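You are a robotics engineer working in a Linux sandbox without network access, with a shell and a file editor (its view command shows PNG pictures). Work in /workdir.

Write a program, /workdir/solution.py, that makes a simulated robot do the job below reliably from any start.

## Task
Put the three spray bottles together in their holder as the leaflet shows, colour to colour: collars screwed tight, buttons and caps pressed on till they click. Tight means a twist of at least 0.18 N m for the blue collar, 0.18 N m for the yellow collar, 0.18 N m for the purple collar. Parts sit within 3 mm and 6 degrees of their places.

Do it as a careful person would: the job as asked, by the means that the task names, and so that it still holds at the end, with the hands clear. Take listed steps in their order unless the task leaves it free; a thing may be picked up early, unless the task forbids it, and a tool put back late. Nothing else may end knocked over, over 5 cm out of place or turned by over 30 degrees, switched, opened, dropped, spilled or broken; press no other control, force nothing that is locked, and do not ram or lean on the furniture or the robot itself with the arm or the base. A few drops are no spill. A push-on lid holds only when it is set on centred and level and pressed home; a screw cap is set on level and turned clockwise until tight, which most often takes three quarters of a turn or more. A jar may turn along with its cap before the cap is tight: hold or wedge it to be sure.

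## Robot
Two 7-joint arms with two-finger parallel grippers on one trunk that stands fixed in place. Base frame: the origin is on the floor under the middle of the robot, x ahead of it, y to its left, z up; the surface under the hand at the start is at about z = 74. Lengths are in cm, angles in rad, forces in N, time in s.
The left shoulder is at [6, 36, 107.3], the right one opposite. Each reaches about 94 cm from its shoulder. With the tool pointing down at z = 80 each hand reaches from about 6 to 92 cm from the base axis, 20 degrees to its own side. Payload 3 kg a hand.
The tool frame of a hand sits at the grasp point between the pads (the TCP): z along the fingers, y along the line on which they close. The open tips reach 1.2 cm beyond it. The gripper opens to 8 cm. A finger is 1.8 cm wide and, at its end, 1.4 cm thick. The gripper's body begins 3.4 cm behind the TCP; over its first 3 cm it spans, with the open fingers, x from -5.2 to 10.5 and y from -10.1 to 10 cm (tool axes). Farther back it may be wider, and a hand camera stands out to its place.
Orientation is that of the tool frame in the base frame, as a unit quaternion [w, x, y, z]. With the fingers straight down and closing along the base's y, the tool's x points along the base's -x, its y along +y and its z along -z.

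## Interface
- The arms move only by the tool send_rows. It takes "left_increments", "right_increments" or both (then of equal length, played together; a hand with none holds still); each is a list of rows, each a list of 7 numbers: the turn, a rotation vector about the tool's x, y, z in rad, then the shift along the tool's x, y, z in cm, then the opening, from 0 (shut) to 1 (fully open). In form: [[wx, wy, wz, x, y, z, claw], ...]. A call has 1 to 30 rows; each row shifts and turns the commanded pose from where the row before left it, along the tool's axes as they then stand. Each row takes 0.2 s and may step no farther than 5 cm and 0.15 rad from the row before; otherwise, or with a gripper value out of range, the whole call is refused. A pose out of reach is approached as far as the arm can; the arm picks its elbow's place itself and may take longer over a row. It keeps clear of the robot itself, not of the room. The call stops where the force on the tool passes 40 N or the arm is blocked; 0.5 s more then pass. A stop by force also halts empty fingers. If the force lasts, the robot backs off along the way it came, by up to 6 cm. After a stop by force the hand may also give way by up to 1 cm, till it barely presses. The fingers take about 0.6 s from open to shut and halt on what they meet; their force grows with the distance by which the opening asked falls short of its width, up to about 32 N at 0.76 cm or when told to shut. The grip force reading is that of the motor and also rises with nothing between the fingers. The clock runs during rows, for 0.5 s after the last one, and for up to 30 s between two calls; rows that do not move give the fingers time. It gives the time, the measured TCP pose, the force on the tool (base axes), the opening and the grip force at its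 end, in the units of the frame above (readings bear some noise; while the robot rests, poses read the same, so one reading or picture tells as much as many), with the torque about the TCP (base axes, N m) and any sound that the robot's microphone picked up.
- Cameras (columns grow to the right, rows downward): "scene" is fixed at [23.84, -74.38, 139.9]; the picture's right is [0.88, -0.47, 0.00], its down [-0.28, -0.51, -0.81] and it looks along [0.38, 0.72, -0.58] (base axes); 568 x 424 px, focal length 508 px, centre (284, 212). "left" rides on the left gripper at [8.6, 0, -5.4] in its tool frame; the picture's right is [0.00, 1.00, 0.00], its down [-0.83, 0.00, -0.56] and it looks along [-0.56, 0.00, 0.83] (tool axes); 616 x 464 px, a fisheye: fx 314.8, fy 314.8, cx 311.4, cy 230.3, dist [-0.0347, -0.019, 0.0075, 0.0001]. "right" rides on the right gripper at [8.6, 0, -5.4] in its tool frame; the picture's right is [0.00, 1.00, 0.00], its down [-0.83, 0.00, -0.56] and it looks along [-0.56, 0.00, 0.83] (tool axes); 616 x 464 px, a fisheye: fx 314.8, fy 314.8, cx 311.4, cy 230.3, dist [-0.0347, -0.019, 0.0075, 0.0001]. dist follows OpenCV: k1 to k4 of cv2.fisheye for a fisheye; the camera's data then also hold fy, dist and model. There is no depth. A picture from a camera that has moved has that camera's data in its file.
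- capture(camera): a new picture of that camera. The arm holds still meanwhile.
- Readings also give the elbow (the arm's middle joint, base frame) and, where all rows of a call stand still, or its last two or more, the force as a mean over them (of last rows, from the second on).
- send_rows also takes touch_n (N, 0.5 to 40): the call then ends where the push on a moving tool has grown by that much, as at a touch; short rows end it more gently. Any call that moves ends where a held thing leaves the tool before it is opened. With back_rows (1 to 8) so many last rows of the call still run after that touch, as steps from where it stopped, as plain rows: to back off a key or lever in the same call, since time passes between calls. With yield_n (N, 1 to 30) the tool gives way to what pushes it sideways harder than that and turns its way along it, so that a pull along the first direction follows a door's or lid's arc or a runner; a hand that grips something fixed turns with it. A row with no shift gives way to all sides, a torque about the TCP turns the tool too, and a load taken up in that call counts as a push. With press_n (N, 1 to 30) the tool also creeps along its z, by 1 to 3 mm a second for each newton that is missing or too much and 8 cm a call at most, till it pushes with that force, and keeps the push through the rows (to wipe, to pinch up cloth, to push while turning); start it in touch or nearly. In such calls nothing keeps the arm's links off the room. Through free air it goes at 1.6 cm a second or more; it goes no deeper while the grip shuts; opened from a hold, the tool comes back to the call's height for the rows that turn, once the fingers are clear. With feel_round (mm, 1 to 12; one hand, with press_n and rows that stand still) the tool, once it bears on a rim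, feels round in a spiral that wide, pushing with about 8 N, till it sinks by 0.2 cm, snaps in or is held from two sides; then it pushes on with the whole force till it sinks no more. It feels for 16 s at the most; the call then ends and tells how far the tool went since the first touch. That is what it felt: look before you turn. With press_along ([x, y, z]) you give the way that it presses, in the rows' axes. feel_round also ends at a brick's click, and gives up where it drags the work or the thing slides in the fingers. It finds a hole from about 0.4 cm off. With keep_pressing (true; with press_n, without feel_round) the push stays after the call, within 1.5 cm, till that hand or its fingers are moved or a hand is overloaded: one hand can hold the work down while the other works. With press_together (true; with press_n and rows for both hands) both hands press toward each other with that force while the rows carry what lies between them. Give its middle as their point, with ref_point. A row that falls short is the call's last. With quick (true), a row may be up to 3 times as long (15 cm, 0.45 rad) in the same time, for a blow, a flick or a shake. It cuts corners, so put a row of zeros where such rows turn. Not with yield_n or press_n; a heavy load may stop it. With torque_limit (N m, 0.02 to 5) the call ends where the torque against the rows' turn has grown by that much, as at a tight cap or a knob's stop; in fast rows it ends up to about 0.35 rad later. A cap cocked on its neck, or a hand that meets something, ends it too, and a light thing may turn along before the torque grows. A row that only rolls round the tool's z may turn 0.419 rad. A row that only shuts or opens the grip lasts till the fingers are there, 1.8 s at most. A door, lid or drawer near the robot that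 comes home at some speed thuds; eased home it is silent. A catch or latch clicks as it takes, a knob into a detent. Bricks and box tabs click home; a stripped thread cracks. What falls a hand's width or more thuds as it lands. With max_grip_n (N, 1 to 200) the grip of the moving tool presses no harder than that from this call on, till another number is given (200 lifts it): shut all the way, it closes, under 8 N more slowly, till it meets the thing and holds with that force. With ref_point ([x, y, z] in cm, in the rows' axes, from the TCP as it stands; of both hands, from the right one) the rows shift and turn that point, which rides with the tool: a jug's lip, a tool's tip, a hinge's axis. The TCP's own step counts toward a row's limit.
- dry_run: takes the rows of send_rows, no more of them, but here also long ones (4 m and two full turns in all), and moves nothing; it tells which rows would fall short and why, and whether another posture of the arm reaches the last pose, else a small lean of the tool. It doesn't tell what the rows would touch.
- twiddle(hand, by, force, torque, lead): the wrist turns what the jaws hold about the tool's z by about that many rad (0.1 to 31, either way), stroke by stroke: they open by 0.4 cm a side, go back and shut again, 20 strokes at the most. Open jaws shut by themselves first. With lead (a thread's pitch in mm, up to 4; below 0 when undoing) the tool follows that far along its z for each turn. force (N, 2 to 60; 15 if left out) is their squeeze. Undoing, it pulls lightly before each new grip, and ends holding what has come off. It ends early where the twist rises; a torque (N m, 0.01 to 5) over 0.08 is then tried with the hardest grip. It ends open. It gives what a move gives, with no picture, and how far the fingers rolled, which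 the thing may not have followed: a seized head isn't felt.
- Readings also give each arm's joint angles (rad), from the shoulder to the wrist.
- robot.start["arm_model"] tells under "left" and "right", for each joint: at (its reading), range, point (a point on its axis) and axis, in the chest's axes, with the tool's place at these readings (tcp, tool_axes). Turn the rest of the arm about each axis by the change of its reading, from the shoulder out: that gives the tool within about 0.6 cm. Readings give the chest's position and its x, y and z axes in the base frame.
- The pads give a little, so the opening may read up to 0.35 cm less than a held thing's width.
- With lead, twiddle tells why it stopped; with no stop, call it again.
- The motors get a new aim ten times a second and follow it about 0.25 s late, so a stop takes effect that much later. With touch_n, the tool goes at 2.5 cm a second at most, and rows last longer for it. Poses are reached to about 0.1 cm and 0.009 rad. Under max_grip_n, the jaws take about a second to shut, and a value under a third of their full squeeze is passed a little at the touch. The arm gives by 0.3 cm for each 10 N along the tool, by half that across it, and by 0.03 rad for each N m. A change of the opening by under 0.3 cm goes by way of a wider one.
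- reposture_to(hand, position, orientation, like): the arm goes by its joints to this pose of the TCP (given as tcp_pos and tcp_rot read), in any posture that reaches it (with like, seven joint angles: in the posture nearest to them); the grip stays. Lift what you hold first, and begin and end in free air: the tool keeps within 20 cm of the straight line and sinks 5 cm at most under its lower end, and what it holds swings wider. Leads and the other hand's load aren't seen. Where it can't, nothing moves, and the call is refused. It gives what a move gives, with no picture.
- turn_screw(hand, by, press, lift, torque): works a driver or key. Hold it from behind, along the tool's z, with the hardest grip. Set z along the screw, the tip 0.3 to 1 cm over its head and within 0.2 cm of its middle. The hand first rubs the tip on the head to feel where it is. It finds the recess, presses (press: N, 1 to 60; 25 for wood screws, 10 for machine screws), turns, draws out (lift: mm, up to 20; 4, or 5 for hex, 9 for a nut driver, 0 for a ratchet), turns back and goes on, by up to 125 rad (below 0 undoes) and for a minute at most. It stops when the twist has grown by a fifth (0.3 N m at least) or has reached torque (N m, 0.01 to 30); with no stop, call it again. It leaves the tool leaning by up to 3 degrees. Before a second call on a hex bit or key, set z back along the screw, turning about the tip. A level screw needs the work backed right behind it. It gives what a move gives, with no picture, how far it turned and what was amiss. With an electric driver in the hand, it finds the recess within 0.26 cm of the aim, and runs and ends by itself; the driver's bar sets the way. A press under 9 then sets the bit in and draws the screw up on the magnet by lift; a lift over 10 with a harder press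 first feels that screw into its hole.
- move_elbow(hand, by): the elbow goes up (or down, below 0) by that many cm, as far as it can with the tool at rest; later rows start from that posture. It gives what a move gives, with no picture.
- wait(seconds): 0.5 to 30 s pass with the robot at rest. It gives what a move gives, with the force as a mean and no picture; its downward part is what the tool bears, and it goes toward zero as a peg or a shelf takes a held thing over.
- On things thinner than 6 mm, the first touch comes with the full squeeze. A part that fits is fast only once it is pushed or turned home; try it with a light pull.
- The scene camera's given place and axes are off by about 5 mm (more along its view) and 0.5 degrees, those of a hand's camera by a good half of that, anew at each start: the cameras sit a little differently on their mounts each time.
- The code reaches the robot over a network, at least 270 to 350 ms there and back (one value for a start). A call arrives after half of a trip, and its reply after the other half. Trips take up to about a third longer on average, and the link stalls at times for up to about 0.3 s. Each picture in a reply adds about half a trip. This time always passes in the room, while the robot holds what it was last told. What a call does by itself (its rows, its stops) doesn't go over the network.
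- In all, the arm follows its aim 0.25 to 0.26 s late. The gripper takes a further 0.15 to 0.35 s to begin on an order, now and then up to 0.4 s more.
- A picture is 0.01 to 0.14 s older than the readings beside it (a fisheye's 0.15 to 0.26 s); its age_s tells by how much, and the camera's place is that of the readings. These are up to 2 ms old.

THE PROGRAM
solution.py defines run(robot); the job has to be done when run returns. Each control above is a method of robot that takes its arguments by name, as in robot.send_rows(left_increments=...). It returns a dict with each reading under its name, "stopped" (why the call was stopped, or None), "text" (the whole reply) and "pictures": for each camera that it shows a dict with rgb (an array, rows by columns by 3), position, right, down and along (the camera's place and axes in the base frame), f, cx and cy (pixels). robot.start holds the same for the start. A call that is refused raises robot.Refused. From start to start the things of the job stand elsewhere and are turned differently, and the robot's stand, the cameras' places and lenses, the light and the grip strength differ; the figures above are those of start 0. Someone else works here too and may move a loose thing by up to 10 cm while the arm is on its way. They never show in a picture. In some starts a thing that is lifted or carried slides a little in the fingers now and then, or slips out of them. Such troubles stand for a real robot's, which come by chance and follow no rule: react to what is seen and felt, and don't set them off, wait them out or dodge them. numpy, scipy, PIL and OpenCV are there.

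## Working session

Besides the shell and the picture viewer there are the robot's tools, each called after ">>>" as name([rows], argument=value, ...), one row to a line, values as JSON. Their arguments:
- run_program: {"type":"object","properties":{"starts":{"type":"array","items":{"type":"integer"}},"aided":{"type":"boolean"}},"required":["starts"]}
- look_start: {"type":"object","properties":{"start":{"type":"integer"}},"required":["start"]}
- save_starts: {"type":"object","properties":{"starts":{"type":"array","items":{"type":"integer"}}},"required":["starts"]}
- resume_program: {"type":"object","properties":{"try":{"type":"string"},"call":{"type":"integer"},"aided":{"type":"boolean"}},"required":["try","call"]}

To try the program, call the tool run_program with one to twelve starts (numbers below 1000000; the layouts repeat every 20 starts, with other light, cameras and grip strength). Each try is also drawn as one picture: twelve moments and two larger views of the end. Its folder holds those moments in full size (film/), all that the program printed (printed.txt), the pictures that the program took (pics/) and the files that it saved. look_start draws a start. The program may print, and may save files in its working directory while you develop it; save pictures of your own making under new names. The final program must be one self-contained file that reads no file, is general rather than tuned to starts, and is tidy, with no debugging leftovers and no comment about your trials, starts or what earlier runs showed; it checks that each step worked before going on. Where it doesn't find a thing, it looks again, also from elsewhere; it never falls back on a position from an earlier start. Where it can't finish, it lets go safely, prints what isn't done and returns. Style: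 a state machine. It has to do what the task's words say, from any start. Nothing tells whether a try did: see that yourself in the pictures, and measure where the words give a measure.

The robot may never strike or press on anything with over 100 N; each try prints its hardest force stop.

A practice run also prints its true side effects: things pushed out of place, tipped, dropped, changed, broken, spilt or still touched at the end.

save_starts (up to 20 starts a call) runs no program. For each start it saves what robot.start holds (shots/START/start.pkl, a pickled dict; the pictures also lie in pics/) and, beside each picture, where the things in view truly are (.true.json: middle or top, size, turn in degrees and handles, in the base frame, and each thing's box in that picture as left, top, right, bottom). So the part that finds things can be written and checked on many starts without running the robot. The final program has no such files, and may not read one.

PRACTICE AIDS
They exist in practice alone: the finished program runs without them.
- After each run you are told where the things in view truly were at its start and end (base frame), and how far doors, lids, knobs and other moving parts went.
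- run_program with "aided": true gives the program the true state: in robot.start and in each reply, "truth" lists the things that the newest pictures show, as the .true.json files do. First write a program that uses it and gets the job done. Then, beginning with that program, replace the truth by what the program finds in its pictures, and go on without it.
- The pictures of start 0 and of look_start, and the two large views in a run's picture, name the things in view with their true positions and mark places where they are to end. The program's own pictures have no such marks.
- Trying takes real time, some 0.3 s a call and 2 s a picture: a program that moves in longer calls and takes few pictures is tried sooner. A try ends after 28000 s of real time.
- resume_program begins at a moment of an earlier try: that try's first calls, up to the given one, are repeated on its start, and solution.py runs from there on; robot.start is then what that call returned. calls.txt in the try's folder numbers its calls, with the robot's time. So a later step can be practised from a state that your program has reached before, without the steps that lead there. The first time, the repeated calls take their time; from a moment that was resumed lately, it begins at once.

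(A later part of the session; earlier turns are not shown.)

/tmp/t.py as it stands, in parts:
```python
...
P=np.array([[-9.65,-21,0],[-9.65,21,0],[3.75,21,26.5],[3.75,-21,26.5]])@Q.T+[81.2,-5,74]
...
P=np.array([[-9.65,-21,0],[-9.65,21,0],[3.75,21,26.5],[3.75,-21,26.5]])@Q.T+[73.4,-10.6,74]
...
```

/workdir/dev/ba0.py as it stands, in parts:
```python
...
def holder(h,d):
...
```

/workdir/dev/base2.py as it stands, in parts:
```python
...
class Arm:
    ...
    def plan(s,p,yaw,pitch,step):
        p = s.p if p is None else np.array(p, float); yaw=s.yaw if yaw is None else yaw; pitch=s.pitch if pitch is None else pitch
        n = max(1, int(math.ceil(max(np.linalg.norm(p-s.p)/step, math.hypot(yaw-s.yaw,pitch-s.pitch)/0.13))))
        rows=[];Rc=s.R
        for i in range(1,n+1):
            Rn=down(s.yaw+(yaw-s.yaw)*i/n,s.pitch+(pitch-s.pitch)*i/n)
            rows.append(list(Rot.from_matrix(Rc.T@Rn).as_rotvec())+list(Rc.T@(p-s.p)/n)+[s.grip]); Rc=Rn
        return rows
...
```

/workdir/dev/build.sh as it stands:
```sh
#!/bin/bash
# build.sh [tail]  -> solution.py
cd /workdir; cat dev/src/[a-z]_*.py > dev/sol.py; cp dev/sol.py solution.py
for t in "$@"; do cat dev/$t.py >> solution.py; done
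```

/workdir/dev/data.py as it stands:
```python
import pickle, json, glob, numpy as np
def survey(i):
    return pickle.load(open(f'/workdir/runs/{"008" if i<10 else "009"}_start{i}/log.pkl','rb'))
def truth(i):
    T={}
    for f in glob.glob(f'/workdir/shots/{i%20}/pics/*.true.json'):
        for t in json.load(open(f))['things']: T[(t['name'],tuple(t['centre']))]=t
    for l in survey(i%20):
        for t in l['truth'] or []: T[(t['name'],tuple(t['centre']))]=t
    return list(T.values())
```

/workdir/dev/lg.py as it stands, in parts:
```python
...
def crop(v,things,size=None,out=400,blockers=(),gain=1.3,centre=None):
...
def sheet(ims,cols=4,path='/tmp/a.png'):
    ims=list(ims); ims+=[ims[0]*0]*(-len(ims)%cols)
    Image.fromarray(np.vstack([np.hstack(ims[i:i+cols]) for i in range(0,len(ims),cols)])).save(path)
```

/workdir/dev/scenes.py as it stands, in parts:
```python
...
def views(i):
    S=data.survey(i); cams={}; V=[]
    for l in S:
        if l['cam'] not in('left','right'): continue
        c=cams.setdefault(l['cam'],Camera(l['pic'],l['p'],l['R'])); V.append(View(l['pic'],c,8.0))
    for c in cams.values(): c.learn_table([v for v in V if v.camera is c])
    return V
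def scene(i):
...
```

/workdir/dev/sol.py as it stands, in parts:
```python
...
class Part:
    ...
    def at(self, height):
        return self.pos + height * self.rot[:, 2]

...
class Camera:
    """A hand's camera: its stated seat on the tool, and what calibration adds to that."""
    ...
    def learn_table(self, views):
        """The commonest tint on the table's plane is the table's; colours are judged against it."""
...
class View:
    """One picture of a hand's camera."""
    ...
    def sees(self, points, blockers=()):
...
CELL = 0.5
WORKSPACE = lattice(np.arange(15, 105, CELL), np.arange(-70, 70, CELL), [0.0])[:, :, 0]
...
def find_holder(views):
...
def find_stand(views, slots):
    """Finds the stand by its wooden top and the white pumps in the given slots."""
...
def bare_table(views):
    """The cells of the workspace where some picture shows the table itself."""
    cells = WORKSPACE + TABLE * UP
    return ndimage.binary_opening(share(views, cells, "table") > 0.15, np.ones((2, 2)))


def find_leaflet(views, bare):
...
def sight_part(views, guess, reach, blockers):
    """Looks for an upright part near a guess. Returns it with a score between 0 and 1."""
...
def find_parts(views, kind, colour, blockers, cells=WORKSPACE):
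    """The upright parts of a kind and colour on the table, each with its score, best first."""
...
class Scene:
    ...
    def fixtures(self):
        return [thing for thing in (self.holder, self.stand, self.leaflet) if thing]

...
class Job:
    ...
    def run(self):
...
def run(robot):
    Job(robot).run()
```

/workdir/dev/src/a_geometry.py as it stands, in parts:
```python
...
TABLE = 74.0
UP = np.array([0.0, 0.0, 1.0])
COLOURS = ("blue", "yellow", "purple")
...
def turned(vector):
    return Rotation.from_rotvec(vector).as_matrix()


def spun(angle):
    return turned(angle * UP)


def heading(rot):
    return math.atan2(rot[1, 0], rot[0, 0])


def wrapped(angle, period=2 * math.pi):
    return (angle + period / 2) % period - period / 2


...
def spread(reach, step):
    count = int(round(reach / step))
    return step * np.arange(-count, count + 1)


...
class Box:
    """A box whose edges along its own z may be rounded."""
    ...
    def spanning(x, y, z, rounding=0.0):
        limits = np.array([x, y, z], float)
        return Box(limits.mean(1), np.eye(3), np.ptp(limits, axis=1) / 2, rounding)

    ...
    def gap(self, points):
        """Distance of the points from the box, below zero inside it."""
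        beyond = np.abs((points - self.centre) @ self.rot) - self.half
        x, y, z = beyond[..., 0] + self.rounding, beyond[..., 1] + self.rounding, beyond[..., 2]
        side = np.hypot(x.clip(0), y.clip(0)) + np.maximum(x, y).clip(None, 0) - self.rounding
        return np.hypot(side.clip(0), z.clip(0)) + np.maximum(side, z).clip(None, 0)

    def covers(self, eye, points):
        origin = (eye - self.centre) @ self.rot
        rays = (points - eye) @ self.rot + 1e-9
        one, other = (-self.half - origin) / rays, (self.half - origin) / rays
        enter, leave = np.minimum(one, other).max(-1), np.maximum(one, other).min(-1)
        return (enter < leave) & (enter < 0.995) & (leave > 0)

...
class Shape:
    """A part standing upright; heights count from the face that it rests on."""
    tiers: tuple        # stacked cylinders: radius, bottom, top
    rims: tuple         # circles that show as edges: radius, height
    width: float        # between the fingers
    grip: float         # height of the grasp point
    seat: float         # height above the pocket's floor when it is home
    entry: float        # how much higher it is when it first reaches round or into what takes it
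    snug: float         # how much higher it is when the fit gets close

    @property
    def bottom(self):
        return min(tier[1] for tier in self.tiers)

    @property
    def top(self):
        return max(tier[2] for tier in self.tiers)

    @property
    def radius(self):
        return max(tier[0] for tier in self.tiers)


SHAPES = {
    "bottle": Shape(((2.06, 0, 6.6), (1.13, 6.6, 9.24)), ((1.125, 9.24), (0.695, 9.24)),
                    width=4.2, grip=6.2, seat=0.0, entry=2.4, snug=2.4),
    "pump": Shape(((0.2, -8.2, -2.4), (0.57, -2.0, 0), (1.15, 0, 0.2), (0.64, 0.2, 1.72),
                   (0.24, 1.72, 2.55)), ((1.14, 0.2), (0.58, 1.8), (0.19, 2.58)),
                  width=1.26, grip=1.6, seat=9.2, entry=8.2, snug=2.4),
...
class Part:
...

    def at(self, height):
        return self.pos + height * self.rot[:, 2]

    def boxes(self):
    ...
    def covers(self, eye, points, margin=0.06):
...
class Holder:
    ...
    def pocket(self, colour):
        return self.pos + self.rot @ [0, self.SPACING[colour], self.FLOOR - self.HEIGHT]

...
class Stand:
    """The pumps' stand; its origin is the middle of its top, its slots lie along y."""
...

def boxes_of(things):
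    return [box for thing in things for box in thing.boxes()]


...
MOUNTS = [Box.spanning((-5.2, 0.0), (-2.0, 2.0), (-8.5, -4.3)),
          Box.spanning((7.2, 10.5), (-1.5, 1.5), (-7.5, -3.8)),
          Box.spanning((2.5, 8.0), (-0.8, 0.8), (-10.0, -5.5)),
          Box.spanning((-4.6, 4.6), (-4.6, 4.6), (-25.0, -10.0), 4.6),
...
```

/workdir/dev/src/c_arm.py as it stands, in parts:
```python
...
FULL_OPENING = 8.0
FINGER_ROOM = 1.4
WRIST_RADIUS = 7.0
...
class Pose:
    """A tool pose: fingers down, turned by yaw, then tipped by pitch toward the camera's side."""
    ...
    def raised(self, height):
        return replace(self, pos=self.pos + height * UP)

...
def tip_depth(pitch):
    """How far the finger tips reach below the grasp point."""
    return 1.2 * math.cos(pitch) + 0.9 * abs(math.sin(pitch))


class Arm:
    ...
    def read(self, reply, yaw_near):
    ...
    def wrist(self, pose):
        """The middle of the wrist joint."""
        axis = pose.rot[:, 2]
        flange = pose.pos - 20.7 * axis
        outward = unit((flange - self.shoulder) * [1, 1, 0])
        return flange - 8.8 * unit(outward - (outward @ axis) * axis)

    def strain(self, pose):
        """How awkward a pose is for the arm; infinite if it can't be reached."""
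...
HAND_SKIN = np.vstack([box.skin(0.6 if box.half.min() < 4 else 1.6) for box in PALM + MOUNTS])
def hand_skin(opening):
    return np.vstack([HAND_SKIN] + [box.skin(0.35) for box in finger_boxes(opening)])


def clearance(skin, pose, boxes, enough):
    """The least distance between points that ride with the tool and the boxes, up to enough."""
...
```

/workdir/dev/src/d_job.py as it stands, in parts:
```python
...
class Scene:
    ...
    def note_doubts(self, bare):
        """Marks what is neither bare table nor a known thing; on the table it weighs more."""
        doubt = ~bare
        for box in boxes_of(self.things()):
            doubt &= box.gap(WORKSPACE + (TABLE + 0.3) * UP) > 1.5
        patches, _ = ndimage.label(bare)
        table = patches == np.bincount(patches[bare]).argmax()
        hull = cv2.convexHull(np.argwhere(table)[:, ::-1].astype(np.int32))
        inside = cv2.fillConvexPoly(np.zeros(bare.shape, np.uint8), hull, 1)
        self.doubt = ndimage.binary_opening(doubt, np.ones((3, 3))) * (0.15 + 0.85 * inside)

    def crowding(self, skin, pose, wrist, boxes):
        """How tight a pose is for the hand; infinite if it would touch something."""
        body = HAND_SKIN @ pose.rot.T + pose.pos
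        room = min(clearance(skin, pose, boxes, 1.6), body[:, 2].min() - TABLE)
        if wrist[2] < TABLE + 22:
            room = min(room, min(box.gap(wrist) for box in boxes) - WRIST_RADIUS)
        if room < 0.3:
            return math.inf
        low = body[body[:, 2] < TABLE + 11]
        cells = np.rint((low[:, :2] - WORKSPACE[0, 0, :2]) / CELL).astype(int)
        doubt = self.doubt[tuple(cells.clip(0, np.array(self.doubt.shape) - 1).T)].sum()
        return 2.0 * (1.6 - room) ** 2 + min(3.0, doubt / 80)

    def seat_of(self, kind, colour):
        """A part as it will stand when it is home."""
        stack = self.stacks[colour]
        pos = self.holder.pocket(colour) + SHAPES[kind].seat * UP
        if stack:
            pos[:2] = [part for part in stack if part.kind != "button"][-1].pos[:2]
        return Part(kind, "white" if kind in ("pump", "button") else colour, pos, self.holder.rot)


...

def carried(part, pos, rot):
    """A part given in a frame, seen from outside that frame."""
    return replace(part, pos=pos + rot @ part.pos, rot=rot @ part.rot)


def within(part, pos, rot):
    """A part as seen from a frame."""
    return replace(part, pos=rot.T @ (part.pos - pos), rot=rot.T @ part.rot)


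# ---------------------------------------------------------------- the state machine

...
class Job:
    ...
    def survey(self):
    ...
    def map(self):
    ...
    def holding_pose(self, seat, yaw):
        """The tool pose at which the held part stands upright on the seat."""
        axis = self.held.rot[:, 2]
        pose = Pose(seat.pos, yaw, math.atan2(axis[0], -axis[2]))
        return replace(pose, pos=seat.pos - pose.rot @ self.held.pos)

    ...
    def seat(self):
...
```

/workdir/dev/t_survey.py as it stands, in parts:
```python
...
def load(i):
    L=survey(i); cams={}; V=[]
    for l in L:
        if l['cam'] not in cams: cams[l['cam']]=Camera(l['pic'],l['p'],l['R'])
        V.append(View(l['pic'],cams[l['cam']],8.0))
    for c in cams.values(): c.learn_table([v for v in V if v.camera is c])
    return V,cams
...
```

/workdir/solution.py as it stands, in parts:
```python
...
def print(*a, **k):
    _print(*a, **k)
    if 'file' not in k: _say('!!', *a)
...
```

```bash
cd /workdir; cat > /tmp/t3.py <<'EOF'
import sys; sys.path.insert(0,'/workdir/dev')
from scenes import *
cases=[(0,(64,-32)),(6,(59,-10)),(7,(38,-19)),(11,(54,-5)),(16,(39,-5)),(19,(50,-9))]
ims=[]
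for i,xy in cases:
    sc=scene(i); V=views(i); p=min(sc.loose,key=lambda p:np.linalg.norm(p.pos[:2]-xy))
    vs=[v for v in V if v.sees(p.at(1.4)[None],sc.fixtures())[0]]
    v=min(vs,key=lambda v:np.linalg.norm((v.eye-p.pos)[:2])); v.n=i
    ims.append(crop(v,[],size=70,out=350,centre=p.at(.7)))
sheet(ims,3)
EOF
python3 /tmp/t3.py
```

```text
(no output)
```

View /tmp/a.png

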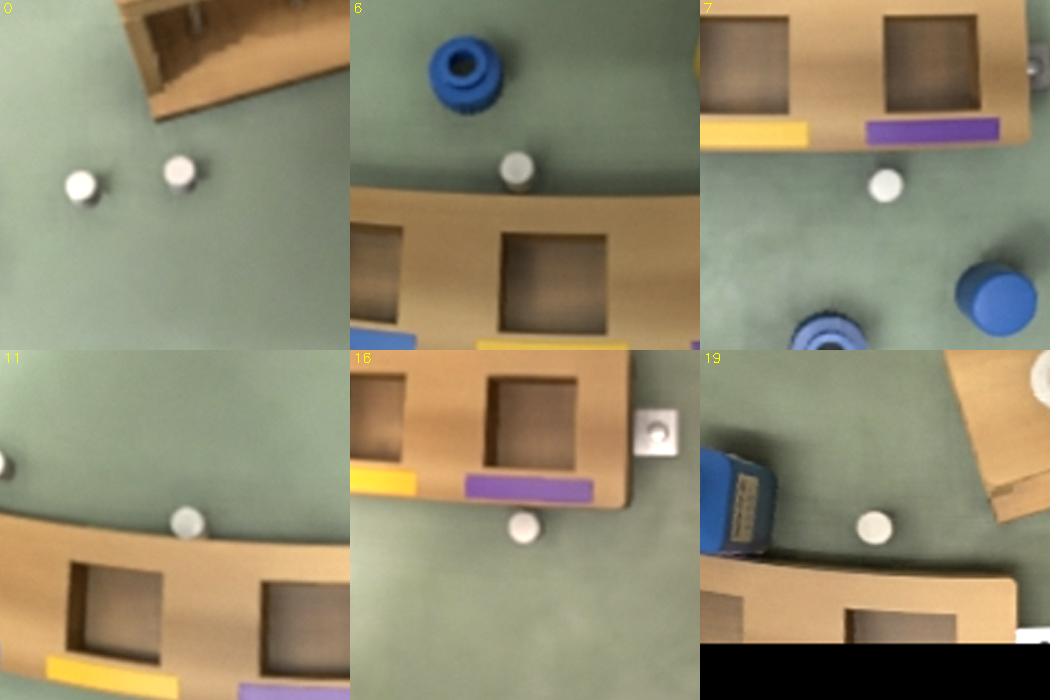

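```bash
cd /workdir; grep -H -B6 "MOVED" runs/01[5-7]_start*/trace.txt | cut -c1-230 | sed 's/runs.//; s/.trace.txt//' | head -70; for d in runs/017_start*; do echo $d; tail -3 $d/printed.txt | cut -c1-200; done
```

```text
017_start4-   l84 t=179.8 n=13 p=[42.87 28.51 87.41] y=-1.23 pt=0.00 w=5.65 f=[0.  0.1 0. ] mz=0.02 q35=-0.3,-0.1
017_start4-   look #30 call 85 TRUE [42.8, 28.5, 78.6] foot 74.0 yaw 20.0 tilt 0
017_start4-   sight purple bottle [42.83 28.57 74.  ] score 0.97
017_start4-   resight 0.05515833490231068 [42.83 28.57 74.  ] 0.35
017_start4-GRASP [('bottle', 'purple')] cpu 30
017_start4-   l86 t=184.2 n=8 p=[42.69 28.78 80.33] y=-1.22 pt=0.00 w=5.65 f=[-0.8  0.6  0.5] mz=-0.03 q35=-0.3,0.2 touch_n=4
017_start4:   MOVED {'name': 'arm rest', 'centre': [45.3, 55.0, 75.2], 'size': [7.0, 18.0, 2.4], 'yaw': -90.0, 'tilt': 0, 'foot_top_z': [74.0, 76.4]} []
--
017_start6-   l45 t=114.3 n=2 p=[63.45 26.03 80.19] y=-0.70 pt=-0.00 w=4.14 f=[0.3 0.1 0.4] mz=0.02 q35=-0.3,0.3 max_grip_n=200
017_start6-   look #18 call 46 TRUE [63.5, 26.0, 78.6] foot 74.0 yaw 50.0 tilt 0
017_start6-CARRY [('bottle', 'blue')] cpu 28
017_start6-   l47 t=116.3 n=2 p=[63.34 25.95 87.12] y=-0.70 pt=0.00 w=4.14 f=[ 0.8 -0.3 -0.1] mz=-0.01 q35=-0.4,0.2
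017_start6-   l48 t=118.9 n=9 p=[54.   -3.53 84.91] y=-1.57 pt=-0.00 w=4.14 f=[-1.2 -0.1  0.3] mz=0.01 q35=-0.1,0.1
017_start6-SEAT [('bottle', 'blue')] cpu 28
017_start6:   MOVED {'name': 'spray leaflet', 'centre': [83.5, 0.6, 87.3], 'size': [42.0, 19.3, 26.5], 'yaw': -97.0, 'tilt': 0, 'foot_top_z': [74.0, 100.5]} []
--
017_start7-   sight_target [43.8  -3.52 84.  ] sup 0.88 err [-0.09  0.05 -2.67]
017_start7-   r113 t=235.7 n=1 p=[43.85 -3.61 88.36] y=0.98 pt=-0.08 w=1.19 f=[-0.1 -0.1 -0.1] mz=-0.03 q35=0.7,-0.2 touch_n=4
017_start7-   r114 t=239.0 n=13 p=[43.72 -3.46 85.77] y=0.98 pt=-0.08 w=1.19 f=[-0.1 -0.1 -0.3] mz=-0.03 q35=0.6,-0.3 touch_n=3 TOUCH
017_start7-RELEASE [('pump', 'blue')] cpu 37
017_start7-   r115 t=240.5 n=2 p=[43.74 -3.57 85.74] y=0.98 pt=-0.08 w=2.69 f=[ 0.5 -1.   0.8] mz=0.02 q35=0.6,-0.3
017_start7-   r116 t=241.9 n=3 p=[43.81 -3.59 89.74] y=0.98 pt=-0.08 w=2.69 f=[-0.3  0.  -0.6] mz=0.01 q35=0.7,-0.2
017_start7:   MOVED {'name': 'dryer arm', 'centre': [42.5, 55.4, 75.9], 'size': [10.9, 1.8, 3.0], 'yaw': -90.0, 'tilt': 0, 'foot_top_z': [74.4, 77.4]} []
--
017_start7-   r300 t=728.0 n=27 p=[ 53.51 -14.79  82.55] y=3.53 pt=-0.20 w=2.81 f=[-0.6 -1.  -0.3] mz=0.05 q35=0.2,-0.1
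017_start7-   look #94 call 301 TRUE [53.4, -14.8, 74.7] foot 74.0 yaw 115.0 tilt 0
017_start7-   sight button [ 53.43 -14.84  74.  ] score 0.89
017_start7-   resight 0.07050592794660186 [ 53.43 -14.84  74.  ] -0.00
017_start7-GRASP [('button', 'blue')] cpu 74
017_start7-   r302 t=732.1 n=7 p=[ 53.5  -14.83  75.86] y=3.53 pt=-0.20 w=2.81 f=[ 0.5 -0.2 -0.7] mz=0.0 q35=0.1,-0.1 touch_n=4
017_start7:   MOVED {'name': 'spray button', 'centre': [57.1, -21.2, 74.7], 'size': [1.5, 1.5, 1.5], 'yaw': 119.0, 'tilt': 0, 'foot_top_z': [74.0, 75.5]} [[53.4, -14.8, 74.7], [38.4, -18.6, 74.7], [68.0, -47.7, 74.7
--
017_start7-   r348 t=849.3 n=7 p=[43.83 -3.56 89.5 ] y=0.99 pt=-0.01 w=1.38 f=[-0.1 -1.2  1. ] mz=-0.02 q35=0.2,-0.0
017_start7-SEAT [('button', 'blue')] cpu 119
017_start7-   look #112 call 349 TRUE [43.8, -3.6, 89.0] foot 88.2 yaw 131.0 tilt 0 DIN [ 0.07  0.   -0.08]
017_start7-   sight_held [43.84 -3.53 88.2 ] tilt 0.004 sup 0.75 inhand [-0.1   0.05  1.37] ref [-0.1   0.04  1.38]
017_start7-   sight_target [43.83 -3.47 85.83] sup 0.85 err [-0.01  0.06 -2.37]
017_start7-   r350 t=851.5 n=3 p=[43.87 -3.4  88.22] y=0.99 pt=-0.00 w=1.38 f=[-0.2  0.5  0.6] mz=-0.03 q35=0.2,-0.1 touch_n=4
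017_start7:   MOVED {'name': 'dryer arm', 'centre': [37.7, 55.4, 75.9], 'size': [10.9, 1.8, 3.0], 'yaw': -90.0, 'tilt': 0, 'foot_top_z': [74.4, 77.4]} [[42.5, 55.4, 75.9]]
--
017_start7-   best_plan button [ 38.39 -18.61  74.  ] cost inf 
017_start7-   best_plan button [32.8  52.48 74.  ] cost 6.24 left yaw 0.59 pitch 0.2
017_start7-APPROACH [('button', 'yellow')] cpu 127
017_start7-   r356 t=867.5 n=4 p=[ 43.85  -3.57 106.03] y=0.99 pt=-0.00 w=2.87 f=[-0.3  0.  -0.4] mz=0.02 q35=0.2,0.0
017_start7-   r357 t=870.9 n=13 p=[ 41.86 -48.05 106.02] y=-0.00 pt=0.00 w=7.98 f=[ 0.2  0.8 -0.5] mz=-0.01 q35=-0.3,-0.1
017_start7-   l358 t=874.0 n=11 p=[32.82 52.51 82.63] y=0.59 pt=0.20 w=2.94 f=[0.1 0.3 0.8] mz=0.04 q35=-0.3,0.0
017_start7:   MOVED {'name': 'dryer arm', 'centre': [32.9, 55.4, 75.9], 'size': [10.9, 1.8, 3.0], 'yaw': -90.0, 'tilt': 0, 'foot_top_z': [74.4, 77.4]} [[42.5, 55.4, 75.9], [37.7, 55.4, 75.9]]
017_start7:   MOVED {'name': 'arm rest', 'centre': [35.3, 55.0, 75.2], 'size': [7.0, 18.0, 2.4], 'yaw': -90.0, 'tilt': 0, 'foot_top_z': [74.0, 76.4]} []
--
017_start7-   sight button [34.24 53.94 74.  ] score 0.41
017_start7-   resight None [32.8  52.48 74.  ] -0.00
017_start7-!! the button is not where it was seen
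017_start7-SEARCH [('button', 'yellow')] cpu 128
017_start7-   l360 t=876.0 n=3 p=[32.73 52.49 93.04] y=0.59 pt=0.20 w=2.94 f=[0.9 0.1 0.5] mz=-0.03 q35=-0.3,-0.1
017_start7-   l361 t=878.0 n=3 p=[31.36 51.92 93.08] y=0.35 pt=0.30 w=7.99 f=[-0.3  0.3  0.2] mz=0.02 q35=-0.3,-0.2
017_start7:   MOVED {'name': 'dryer arm', 'centre': [28.1, 55.4, 75.9], 'size': [10.9, 1.8, 3.0], 'yaw': -90.0, 'tilt': 0, 'foot_top_z': [74.4, 77.4]} [[42.5, 55.4, 75.9], [37.7, 55.4, 75.9], [32.9, 55.4, 75.9]]
--
017_start8-   find yellow cap [ 29.6  -39.47] 0.86 [56.21 55.93] 0.37 [61.39 55.88] 0.30 [35.36 62.18] 0.27
017_start8-   find purple cap [ 38.85 -13.38] 0.90 [47.97 24.24] 0.42 [46.17 34.59] 0.00
017_start8-CHOOSE [('bottle', 'blue')] cpu 28
017_start8-   best_plan blue bottle [59.28 -8.14 74.  ] cost 0.05 left yaw -1.41 pitch 0.0
017_start8-APPROACH [('bottle', 'blue')] cpu 28
017_start8-   l40 t=104.7 n=18 p=[59.19 -8.11 87.16] y=-1.42 pt=-0.00 w=5.59 f=[-0.2  0.3  0.6] mz=0.0 q35=0.2,-0.2
017_start8:   MOVED {'name': 'spray leaflet', 'centre': [81.2, -5.0, 87.3], 'size': [42.0, 19.3, 26.5], 'yaw': -92.0, 'tilt': 0, 'foot_top_z': [74.0, 100.5]} []
runs/017_start0
the button is not where it was seen
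the button is not where it was seen
not done: collar of the yellow bottle: it could not be picked up; button of the yellow bottle; cap of the yellow bottle; button of the purple bottle: there is no room to grasp it; cap of the purple bo
runs/017_start1
not done: cap of the blue bottle: there is no room to grasp it
runs/017_start2
the blue cap is not where it was seen
the blue cap is not where it was seen
all three bottles are put together
runs/017_start4
the button is not where it was seen
search: the arm fell short
not done: button of the purple bottle; cap of the blue bottle; cap of the yellow bottle; cap of the purple bottle
runs/017_start5
carry: there is no room to put the pump home
runs/017_start6
carry: there is no room to put the pump home
runs/017_start7
the button is not where it was seen
the button is not where it was seen
not done: button of the yellow bottle: there is no room to grasp it; cap of the yellow bottle; button of the purple bottle: there is no room to grasp it; cap of the purple bottle
runs/017_start8
the pump is not where it was seen
the pump is not where it was seen
not done: pump of the blue bottle: it could not be picked up; collar of the blue bottle; button of the blue bottle; cap of the blue bottle; pump of the yellow bottle: it could not be picked up; collar
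```

```bash
cd /workdir; cp -r dev/src dev/src_v1; grep -h "inspect" runs/01[567]_start*/trace.txt | awk '{print}' | cut -c1-60 | head -0; python3 - <<'EOF'
import re,glob,collections
R=collections.defaultdict(list)
for f in glob.glob('/workdir/runs/01[567]_start*/trace.txt'):
    st=None
    for l in open(f):
        m=re.match(r"([A-Z]+) \[\('(\w+)'",l)
        if m: st=m.groups(); n=0
        m=re.match(r"\s+inspect \[(.*?)\]",l)
        if m: R[st+(n,)].append([float(x) for x in m.group(1).split()]); n+=1
import numpy as np
np.set_printoptions(precision=2,suppress=True,linewidth=200)
for k,v in R.items(): v=np.array(v); print(k,len(v),'mean',v.mean(0),'min',v.min(0),'max',v.max(0))
EOF
grep -h twiddle runs/017_start*/trace.txt | cut -c1-330 | head -4; grep -h -A14 twiddle runs/017_start2/trace.txt | cut -c1-150 | head -16
```

```text
('RELEASE', 'bottle', 0) 27 mean [-0.   0.   0.9] min [-0.08  0.    0.79] max [0.06 0.01 0.96]
('RELEASE', 'pump', 0) 18 mean [-0.01  0.01  0.82] min [-0.04  0.01  0.58] max [0.08 0.02 0.95]
('RELEASE', 'collar', 0) 17 mean [0.6  0.01 0.84] min [0.56 0.   0.76] max [0.64 0.01 0.92]
('SCREW', 'collar', 0) 17 mean [0.62 0.01 0.83] min [0.57 0.   0.63] max [0.79 0.05 0.94]
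('SCREW', 'collar', 1) 17 mean [-0.    0.01  0.84] min [-0.05  0.    0.79] max [0.05 0.01 0.91]
('RELEASE', 'button', 0) 12 mean [0.01 0.01 0.83] min [-0.05  0.    0.74] max [0.15 0.02 0.92]
('RELEASE', 'cap', 0) 8 mean [0.05 0.02 0.8 ] min [-0.04  0.    0.76] max [0.18 0.03 0.85]
   twiddle 184 t=442.9 p=[58.83  1.44 84.39] y=1.45 w=5.25 fingers rolled: 13.107 strokes: 7 stopped: the twist at the wrist rose to the torque asked for
   twiddle 292 t=750.4 p=[ 58.8  -15.49  84.42] y=-1.80 w=5.36 fingers rolled: 12.811 strokes: 7 stopped: the twist at the wrist rose to the torque asked for
   twiddle 172 t=407.8 p=[43.65  1.5  84.56] y=0.09 w=5.27 fingers rolled: 13.055 strokes: 6 stopped: the twist at the wrist rose to the torque asked for
   twiddle 203 t=510.1 p=[43.83 -7.   84.16] y=-3.81 w=5.12 fingers rolled: 12.078 strokes: 6 stopped: the twist at the wrist rose to the torque asked for
   twiddle 217 t=487.0 p=[43.78  1.63 84.43] y=1.75 w=5.28 fingers rolled: 12.846 strokes: 7 stopped: the twist at the wrist rose to the torque asked 
   r218 t=488.6 n=2 p=[43.78  1.63 84.43] y=1.75 pt=0.00 w=3.35 f=[ 0.7  0.4 -0.1] mz=0.0 q35=0.1,-0.0 max_grip_n=200
   r219 t=489.9 n=3 p=[43.78  1.62 84.43] y=1.73 pt=0.00 w=3.35 f=[-0.2  0.   0.3] mz=-0.02 q35=0.0,-0.0
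   r220 t=491.3 n=3 p=[43.8   1.61 84.43] y=1.71 pt=0.01 w=3.35 f=[ 0.2  0.3 -0.1] mz=0.01 q35=0.0,-0.0
   r221 t=492.7 n=3 p=[43.8   1.6  84.43] y=1.69 pt=0.01 w=3.35 f=[ 1.  -0.7  0.3] mz=0.11 q35=0.0,-0.0
   r222 t=494.1 n=3 p=[43.8   1.6  84.43] y=1.68 pt=0.01 w=3.35 f=[-0.1  0.1  0.8] mz=0.25 q35=0.0,-0.0
   r223 t=495.5 n=3 p=[43.8   1.6  84.42] y=1.66 pt=0.01 w=3.35 f=[-0.6  1.1 -0.9] mz=0.22 q35=0.0,-0.0
   r224 t=496.9 n=3 p=[43.79  1.6  84.42] y=1.64 pt=0.01 w=3.35 f=[-0.3  0.   0. ] mz=0.28 q35=0.0,-0.0
   r225 t=498.3 n=3 p=[43.82  1.61 84.43] y=1.62 pt=0.01 w=3.35 f=[-0.5 -0.8 -0.8] mz=0.34 q35=0.0,-0.0
   r226 t=499.9 n=2 p=[43.81  1.62 84.43] y=1.61 pt=0.01 w=4.87 f=[-0.3 -0.6  0. ] mz=0.03 q35=0.0,-0.0
   r227 t=501.2 n=3 p=[43.87  1.47 88.47] y=1.61 pt=0.01 w=4.87 f=[0.6 0.2 1. ] mz=0.02 q35=0.0,-0.0
   look #75 call 228 TRUE [43.8, 1.5, 83.9] foot 82.8 yaw -133.0 tilt 0
   inspect [-0.02  0.01  0.82] stack [43.8   1.42 74.8 ] -0.015
CHOOSE [('collar', 'yellow')] cpu 61
   best_plan yellow collar [29.94  5.25 74.  ] cost 1.85 right yaw 2.55 pitch 0.0
--
```

```bash
cd /workdir; python3 - <<'EOF'
import sys; sys.path.insert(0,'dev')
import data, numpy as np, collections
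R=collections.defaultdict(list)
for i in range(20):
    for t in data.truth(i): R[t['name']].append(t['centre'])
for k,v in sorted(R.items()):
    v=np.array(v); print(f'{k:22s}',len(v),v.min(0),v.max(0)) if len(v)>3 else None
EOF
```

```text
blue bottle            20 [35.4 -8.8 78.6] [63.4 51.9 78.6]
blue cap               20 [ 29.7 -54.3  75.8] [72.1 -2.4 75.8]
blue collar            20 [ 30.5 -16.   75.1] [70.6 46.7 75.1]
blue sock peg          21 [51.4 49.1 78.8] [66.4 64.1 78.8]
dryer arm              6 [42.9 55.4 75.9] [43.1 65.4 75.9]
pump stand             20 [ 43.5 -45.7  78.8] [ 73.6 -21.7  78.8]
purple bottle          20 [32.7 -8.3 78.6] [66.8 47.4 78.6]
purple cap             20 [ 27.5 -50.1  75.8] [78.6  7.4 75.8]
purple collar          20 [ 27.3 -13.2  75.1] [78.4 45.1 75.1]
spray button           60 [ 25.1 -52.6  74.7] [74.4 14.1 74.7]
spray leaflet          10 [ 69.7 -15.1  87.3] [87.4 14.2 87.3]
spray pump             60 [ 41.7 -51.2  80.9] [ 75.2 -16.5  80.9]
yellow bottle          20 [ 28.7 -20.9  78.6] [82.  44.4 78.6]
yellow cap             20 [ 27.6 -51.3  75.8] [72.1  5.2 75.8]
yellow collar          20 [27.5 -7.6 75.1] [73.  43.7 75.1]
yellow sock peg        6 [56.2 49.1 78.8] [56.2 64.1 78.8]
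```

```bash
cd /workdir; rm dev/src/d_job.py; cat > dev/src/d_plan.py <<'EOF'


# ---------------------------------------------------------------- what is known of the table

ORDER = ("bottle", "pump", "collar", "button", "cap")
FOUND = 0.6


def colour_of(kind, bottle):
    return "white" if kind in ("pump", "button") else bottle


class Scene:
    def __init__(self):
        self.holder = self.stand = self.leaflet = None
        self.loose = []                                     # parts that are not home yet
        self.stacks = {colour: [] for colour in COLOURS}    # parts in the pockets, lowest first
        self.doubt = np.zeros(WORKSPACE.shape[:2])          # cells that may hold something else

    def fixtures(self):
        return [thing for thing in (self.holder, self.stand, self.leaflet) if thing]

    def things(self, without=()):
        everything = self.fixtures() + self.loose + sum(self.stacks.values(), [])
        return [thing for thing in everything if thing not in without]

    def seat_of(self, kind, colour):
        """A part as it will stand when it is home."""
        stack = self.stacks[colour]
        pos = self.holder.pocket(colour) + SHAPES[kind].seat * UP
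        if stack:
            pos[:2] = [part for part in stack if part.kind != "button"][-1].pos[:2]
        return Part(kind, colour_of(kind, colour), pos, self.holder.rot)

    def add_parts(self, views, kind, colour, count):
        """Takes up as many parts of a kind and colour as are missing, if the pictures show them."""
        found = []
        if kind == "pump" and self.stand:
            slots = [self.stand.pos + self.stand.rot @ [0, y, 0] for y in Stand.SLOTS]
            found = [sight_part(views, Part(kind, colour, slot), 1.0, self.fixtures()) for slot in slots]
        elif kind != "pump":
            found = find_parts(views, kind, colour, self.things())
        new = [part for part, score in found if score > FOUND
               and all(np.linalg.norm(part.middle - other.middle) > 1.4 for other in self.loose)]
        self.loose += new[:count]

    def note_doubts(self, bare):
        """Marks what is neither bare table nor a known thing; on the table it weighs more."""
        doubt = ~bare
        for box in boxes_of(self.things()):
            doubt &= box.gap(WORKSPACE + (TABLE + 0.3) * UP) > 1.5
        patches, _ = ndimage.label(bare)
        table = patches == np.bincount(patches[bare]).argmax()
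        hull = cv2.convexHull(np.argwhere(table)[:, ::-1].astype(np.int32))
        inside = cv2.fillConvexPoly(np.zeros(bare.shape, np.uint8), hull, 1)
        self.doubt = ndimage.binary_opening(doubt, np.ones((3, 3))) * (0.15 + 0.85 * inside)

    def roomy_spots(self, near):
        """Bare places on the table, far from tall things, the best first."""
        spots = WORKSPACE[::4, ::4] + TABLE * UP
        room = np.minimum(CELL * ndimage.distance_transform_edt(self.doubt == 0)[::4, ::4] - 4, 8.0)
        for thing in self.things():
            small = isinstance(thing, Part) and thing.kind != "bottle"
            for box in thing.boxes():
                room = np.minimum(room, 2 * box.gap(spots) - 6 if small else box.gap(spots) - 6)
        score = room - 0.08 * np.linalg.norm(spots - near, axis=-1)
        return spots[room > 0][np.argsort(-score[room > 0])]


# ---------------------------------------------------------------- choosing poses

PITCHES = (0.0, 0.2, -0.2, 0.35, -0.35, 0.5, -0.5, 0.65, 0.8)
HOVER = 7.0
AWKWARD = 4.0


@dataclass(eq=False)
class Plan:
    """How a part is picked up, and whether it then goes home or is only set down elsewhere."""
    part: Part
    arm: Arm = None
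    grasp: Pose = None
    cost: float = math.inf
    homeward: bool = True


def cheapest(plans):
    return min(plans, key=lambda plan: plan.cost)


def upright_pitch(held):
    """The pitch at which a part, given in the tool frame, stands upright."""
    return math.atan2(held.rot[0, 2], -held.rot[2, 2])


def resting_pitch(held):
    """The pitch for setting a held part down, and how many quarter turns it then lacks to upright."""
    upright, low, high = upright_pitch(held), min(PITCHES), max(PITCHES)
    pitches = [upright - math.copysign(quarters * math.pi / 2, upright) for quarters in range(3)]
    quarters = next(i for i, pitch in enumerate(pitches) if low - 0.32 < pitch < high + 0.32)
    return min(high, max(low, pitches[quarters])), quarters


def holding_pose(held, seat, yaw):
    """The tool pose at which the held part stands upright on the seat."""
    pose = Pose(seat.pos, yaw, upright_pitch(held))
    return replace(pose, pos=seat.pos - pose.rot @ held.pos)


def yaws_for(arm, part):
    """The yaws at which the fingers close squarely on a part."""
    square, step = heading(part.rot), math.pi / 2 if part.kind == "bottle" else math.pi / 16
    if part.lying:
        square, step = math.atan2(part.rot[1, 2], part.rot[0, 2]), math.pi
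    bearing = arm.bearing(part.pos)
    return bearing + wrapped(square - bearing, step) + spread(2 * math.pi, step)


def grasp_pose(part, yaw, pitch, offset=0.0):
    """The pose in which the fingers hold a part and their tips stay above its lowest face."""
    pose, shape = Pose(part.pos, yaw, pitch), part.shape
    lean = math.acos(min(1.0, abs(pose.rot[:, 2] @ part.rot[:, 2])))
    height = shape.grip + tip_depth(lean) - tip_depth(0.0)
    pos = part.at(shape.top - height if part.tilt > 2.4 else height) + spun(yaw) @ [offset, 0, 0]
    pos[2] = max(pos[2], part.lowest + tip_depth(pitch) + 0.2)
    return replace(pose, pos=pos)


class Planner:
    def __init__(self, scene, arms):
        self.scene, self.arms = scene, arms
        self.blocked = []       # plans whose way down was blocked

    def crowding(self, skin, pose, wrist, boxes):
        """How tight a pose is for the hand; infinite if it would touch something."""
        body = HAND_SKIN @ pose.rot.T + pose.pos
        room = min(clearance(skin, pose, boxes, 1.6), 2 * (body[:, 2].min() - TABLE))
        if wrist[2] < TABLE + 22:
            room = min(room, min(box.gap(wrist) for box in boxes) - WRIST_RADIUS)
        if room < 0.12:
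            return math.inf
        low, doubt = body[body[:, 2] < TABLE + 11], self.scene.doubt
        cells = np.rint((low[:, :2] - WORKSPACE[0, 0, :2]) / CELL).astype(int)
        unknown = doubt[tuple(cells.clip(0, np.array(doubt.shape) - 1).T)].sum()
        return 2.0 * (1.6 - room) ** 2 + 20 * max(0.0, 0.4 - room) + min(3.0, unknown / 80)

    def best_pose(self, arm, options, part, things, bound=math.inf):
        """Of poses with their own costs, the one with the least strain and crowding, and its cost."""
        things = [thing for thing in things
                  if not isinstance(thing, Part) or np.linalg.norm((thing.pos - part.pos)[:2]) > 0.8]
        boxes, skin = boxes_of(things), hand_skin(part.shape.width + FINGER_ROOM)
        near = [thing for thing in things if np.linalg.norm(thing.pos - part.pos) < 25]
        ranked = [(cost + max(arm.strain(pose), arm.strain(pose.raised(12))), pose) for pose, cost in options]
        best = None, math.inf
        for cost, pose in sorted(ranked, key=lambda item: item[0]):
            if cost >= min(bound, best[1]):
                break
            eye, mark = pose.pos + pose.rot @ arm.camera.seat_pos, part.at(max(0.3, part.shape.top - 2))[None]
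            cost += sum(any(thing.covers(eye + rise * UP, mark)[0] for thing in near) for rise in (3, HOVER))
            cost += self.crowding(skin, pose, arm.wrist(pose), boxes)
            if cost < best[1]:
                best = pose, cost
        return best

    def grasps(self, arm, part, pitch, homeward):
        """The grasps at one pitch, each with its cost."""
        offsets = (0.0,) if part.lying or part.kind in ("bottle", "pump") else (0.0, 0.4, -0.4)
        for yaw, offset in itertools.product(yaws_for(arm, part), offsets):
            pose = grasp_pose(part, yaw, pitch, offset)
            _, quarters = resting_pitch(within(part, pose.pos, pose.rot))
            if quarters == 0 or not homeward:
                failures = sum(plan.part is part and plan.arm is arm and abs(plan.grasp.yaw - yaw) < 0.5
                               and abs(plan.grasp.pitch - pitch) < 0.25 for plan in self.blocked)
                yield pose, 2.5 * abs(pitch) + 4 * abs(offset) + 8 * quarters + 5 * failures

    def picking(self, part, busy_arm, seat=None, things=None):
        """The arm and grasp that suit picking a part up and, given its seat, putting it home."""
        best, things = Plan(part), things or self.scene.things()
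        for pitch, arm in itertools.product(PITCHES, self.arms):
            change = 0.3 * (arm is not busy_arm)
            options = self.grasps(arm, part, pitch, bool(seat))
            grasp, cost = self.best_pose(arm, options, part, things, best.cost - change)
            if seat and grasp:
                held = within(part, grasp.pos, grasp.rot)
                cost += self.placing(arm, held, seat, grasp.yaw, best.cost - change - cost)[1]
            if cost + change < best.cost:
                best = Plan(part, arm, grasp, cost + change, bool(seat))
        return best

    def placing(self, arm, held, seat, yaw_now, bound=math.inf):
        options = [(holding_pose(held, seat, yaw), 0.03 * abs(yaw - yaw_now)) for yaw in yaws_for(arm, seat)]
        return self.best_pose(arm, options, seat, self.scene.things(), bound)

    def screwing(self, collar, busy_arm):
        plans = []
        for arm in self.arms:
            options = [(grasp_pose(collar, yaw, 0.0), 0.5 * (arm is not busy_arm)) for yaw in yaws_for(arm, collar)]
            plans.append(Plan(collar, arm, *self.best_pose(arm, options, collar, self.scene.things())))
        return cheapest(plans)

    def parking(self, arm, held):
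        """A pose that sets the held part down where it can be picked up well, leaning either way."""
        pitch, quarters = resting_pitch(held)
        leans = (min(PITCHES), max(PITCHES)) if quarters else (0.0,)
        rot = Pose(arm.pose.pos, 0.0, pitch).rot
        height = max(0.1 + tip_depth(pitch), -carried(held, 0.0, rot).lowest)
        best = None, math.inf
        for spot in self.scene.roomy_spots(arm.pose.pos)[:600:10]:
            pos, options = spot + height * UP, []
            for yaw in arm.bearing(spot) + spread(math.pi, math.pi / 8):
                later = max(arm.strain(Pose(pos, yaw, lean)) for lean in leans)
                options.append((Pose(pos, yaw, pitch), later + 0.03 * abs(yaw - arm.pose.yaw)))
            found = self.best_pose(arm, options, replace(held, pos=spot), self.scene.things(), best[1])
            best = min(best, found, key=lambda item: item[1])
            if best[1] < 1.0:
                break
        return best[0]

    def clearing(self, parts, busy_arm):
        """A plan to move a part away that the filled holder would hem in; None if there is no need."""
        scene = self.scene
        for part in parts:
            if part.kind in ORDER[2:] and scene.holder.boxes()[0].gap(part.pos) < 10:
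                stacks = [scene.seat_of(kind, colour) for kind in ORDER[:ORDER.index(part.kind) + 1]
                          for colour in COLOURS]
                later = self.picking(part, busy_arm, things=scene.fixtures() + stacks)
                if later.cost > AWKWARD and (now := self.picking(part, busy_arm)).cost < later.cost - 0.5:
                    return now
        return None
EOF
python3 - <<'EOF'
import re
p='/workdir/dev/src/a_geometry.py'; s=open(p).read()
s=s.replace('''    def at(self, height):
        return self.pos + height * self.rot[:, 2]
''','''    @property
    def lying(self):
        return abs(self.rot[2, 2]) < 0.7

    @property
    def middle(self):
        return self.at((self.shape.top + max(0.0, self.shape.bottom)) / 2)

    @property
    def lowest(self):
        return min(self.at(height)[2] - radius * math.sin(self.tilt)
                   for radius, *ends in self.shape.tiers for height in ends)

    def at(self, height):
        return self.pos + height * self.rot[:, 2]
''')
s=s.replace('''def boxes_of(things):''','''def carried(part, pos, rot):
    """A part given in a frame, seen from outside that frame."""
    return replace(part, pos=pos + rot @ part.pos, rot=rot @ part.rot)


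def within(part, pos, rot):
    """A part as seen from a frame."""
    return replace(part, pos=rot.T @ (part.pos - pos), rot=rot.T @ part.rot)


def boxes_of(things):''')
s=s.replace('''          Box.spanning((7.2, 10.5), (-1.5, 1.5), (-7.5, -3.8)),
''','''          Box(np.array([8.75, 0.0, -5.6]), turned([0, -0.594, 0]), np.array([1.3, 1.5, 1.25])),
''')
open(p,'w').write(s)
p='/workdir/dev/src/c_arm.py'; s=open(p).read()
s=s.replace('FINGER_ROOM = 1.4','FINGER_ROOM = 1.1')
open(p,'w').write(s)
EOF
echo > dev/src/e_job.py; dev/build.sh
cat > dev/scenes.py <<'EOF'
import sys; sys.path.insert(0,'/workdir/dev')
from lg import *
import data, os
def views(i):
    S=data.survey(i); cams={}; V=[]
    for l in S:
        if l['cam'] not in('left','right'): continue
        c=cams.setdefault(l['cam'],Camera(l['pic'],l['p'],l['R'])); V.append(View(l['pic'],c,8.0))
    for c in cams.values(): c.learn_table([v for v in V if v.camera is c])
    return V
def scene(i):
    f=f'/tmp/scene{i}.pkl'
    if not os.path.exists(f):
        V=views(i); bare=bare_table(V); pickle.dump((find_holder(V),find_stand(V,Stand.SLOTS),find_leaflet(V,bare),bare),open(f,'wb'))
    sc=Scene(); sc.holder,sc.stand,sc.leaflet,bare=pickle.load(open(f,'rb'))
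    for t in data.truth(i):
        n=t['name'].split(); 
        if n[-1] in SHAPES and len(n)==2:
            sc.loose.append(Part(n[1],'white' if n[0]=='spray' else n[0],np.r_[t['centre'][:2],83.7 if n[1]=='pump' else 74],spun(math.radians(t['yaw']))))
    sc.note_doubts(bare); return sc
def planner(sc):
    class R: start=pickle.load(open('/workdir/shots/0/start.pkl','rb'))
    return Planner(sc,[Arm(R(),'right'),Arm(R(),'left')])
def park(P,pl):
    sc=P.scene; sc.loose.remove(pl.part); held=within(pl.part,pl.grasp.pos,pl.grasp.rot); pl.arm.pose=pl.grasp
    g=P.parking(pl.arm,held); q=carried(held,g.pos,g.rot); sc.loose.append(q); return q
if __name__=='__main__':
    import time
    for i in map(int,sys.argv[1:]):
        sc=scene(i); P=planner(sc); out=[]; t0=time.time(); arm=None; steps=[(k,c) for k in ORDER for c in COLOURS]
        def show(pl): return f'{pl.part} {pl.part.pos[:2].round()} {pl.cost:.1f}'+(f' {pl.arm.name[0]} {pl.grasp.pitch}' if pl.arm else '')
        while steps:
            k,c=steps[0]; seat=sc.seat_of(k,c); parts=[p for p in sc.loose if (p.kind,p.colour)==(k,seat.colour)]
            pl=P.clearing(sc.loose,arm) if k=='bottle' else None
            if pl: q=park(P,pl); out.append(f'CLEAR {show(pl)} -> {q.pos}'); continue
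            pl=cheapest(P.picking(p,arm,seat) for p in parts)
            if pl.cost>3.5: out.append(show(pl))
            arm=pl.arm; sc.loose.remove(pl.part); sc.stacks[c].append(seat); steps.pop(0)
        print(i,f'{time.time()-t0:.0f}s','; '.join(out),flush=True)
EOF
(OMP_NUM_THREADS=1 python3 dev/scenes.py 0 1 2 3 4 5 6 7 8 9 > /tmp/o1 2>&1 &  OMP_NUM_THREADS=1 python3 dev/scenes.py 10 11 12 13 14 15 16 17 18 19 > /tmp/o2 2>&1; wait); cat /tmp/o1 /tmp/o2
```

```text
Still running in the background as job /tmp/bash_jobs.1000/2de6e353f60e (pid 3817).
```

```bash
cat /tmp/o1 /tmp/o2; kill -- -$(cat /tmp/bash_jobs.1000/2de6e353f60e/pid); cd /workdir; cat > /tmp/t4.py <<'EOF'
import sys; sys.path.insert(0,'/workdir/dev')
from scenes import *
import cProfile,pstats
sc=scene(2); P=planner(sc)
def f():
    for p in sc.loose[:6]: P.picking(p,None,sc.seat_of(p.kind,'blue'))
cProfile.run('f()','/tmp/prof'); pstats.Stats('/tmp/prof').sort_stats('cumtime').print_stats(18)
EOF
timeout 200 python3 /tmp/t4.py | cut -c1-150 | tail -26
```

```text
0 44s button [ 64. -32.] inf
1 23s blue cap [ 30. -31.] 4.9 r 0.5
2 41s 
3 38s button [ 25. -53.] 4.0 r 0.35; button [ 54. -49.] 5.8 r 0.8
4 36s 
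5 31s 
6 90s CLEAR button [ 59. -10.] 4.7 l 0.0 -> [45.37 35.85 74.  ]
7 42s CLEAR button [ 38. -19.] 3.6 l 0.0 -> [49.35 31.81 74.  ]; button [ 68. -48.] 6.1 r -0.5
8 26s 
9 19s 
10 50s CLEAR blue cap [44. -2.] 2.4 r 0.0 -> [ 41. -32.  74.]
11 67s CLEAR button [54. -5.] 9.2 l -0.2 -> [69.4  31.97 74.  ]
12 71s blue collar [54. -4.] 3.5 r 0.2
13 58s 
14 29s 
15 69s button [53.  0.] 4.2 r 0.2
16 85s CLEAR button [38. 14.] 1.5 r 0.0 -> [ 77. -26.  74.]; button [39. -5.] inf
17 70s CLEAR yellow collar [53. -2.] 2.1 r 0.0 -> [ 47. -26.  74.]
18 42s 
         2624636 function calls (2587592 primitive calls) in 3.813 seconds

   Ordered by: cumulative time
   List reduced from 170 to 18 due to restriction <18>

   ncalls  tottime  percall  cumtime  percall filename:lineno(function)
        1    0.000    0.000    3.836    3.836 {built-in method builtins.exec}
        1    0.000    0.000    3.836    3.836 <string>:1(<module>)
        1    0.000    0.000    3.836    3.836 /tmp/t4.py:5(f)
        6    0.005    0.001    3.835    0.639 /workdir/dev/sol.py:1058(picking)
      140    0.031    0.000    3.771    0.027 /workdir/dev/sol.py:1029(best_pose)
      508    0.057    0.000    1.216    0.002 /workdir/dev/sol.py:1016(crowding)
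    11592    0.129    0.000    1.167    0.000 /workdir/dev/sol.py:834(strain)
      508    0.468    0.001    1.138    0.002 /workdir/dev/sol.py:873(clearance)
   108182    0.644    0.000    0.644    0.000 {method 'reduce' of 'numpy.ufunc' objects}
       32    0.003    0.000    0.624    0.019 /workdir/dev/sol.py:1072(placing)
     4104    0.020    0.000    0.569    0.000 /workdir/dev/sol.py:1047(grasps)
     4542    0.004    0.000    0.439    0.000 {built-in method builtins.sum}
     2696    0.004    0.000    0.435    0.000 {built-in method builtins.any}
     1524    0.002    0.000    0.434    0.000 /workdir/dev/sol.py:1041(<genexpr>)
    27337    0.013    0.000    0.402    0.000 {method 'all' of 'numpy.ndarray' objects}
```

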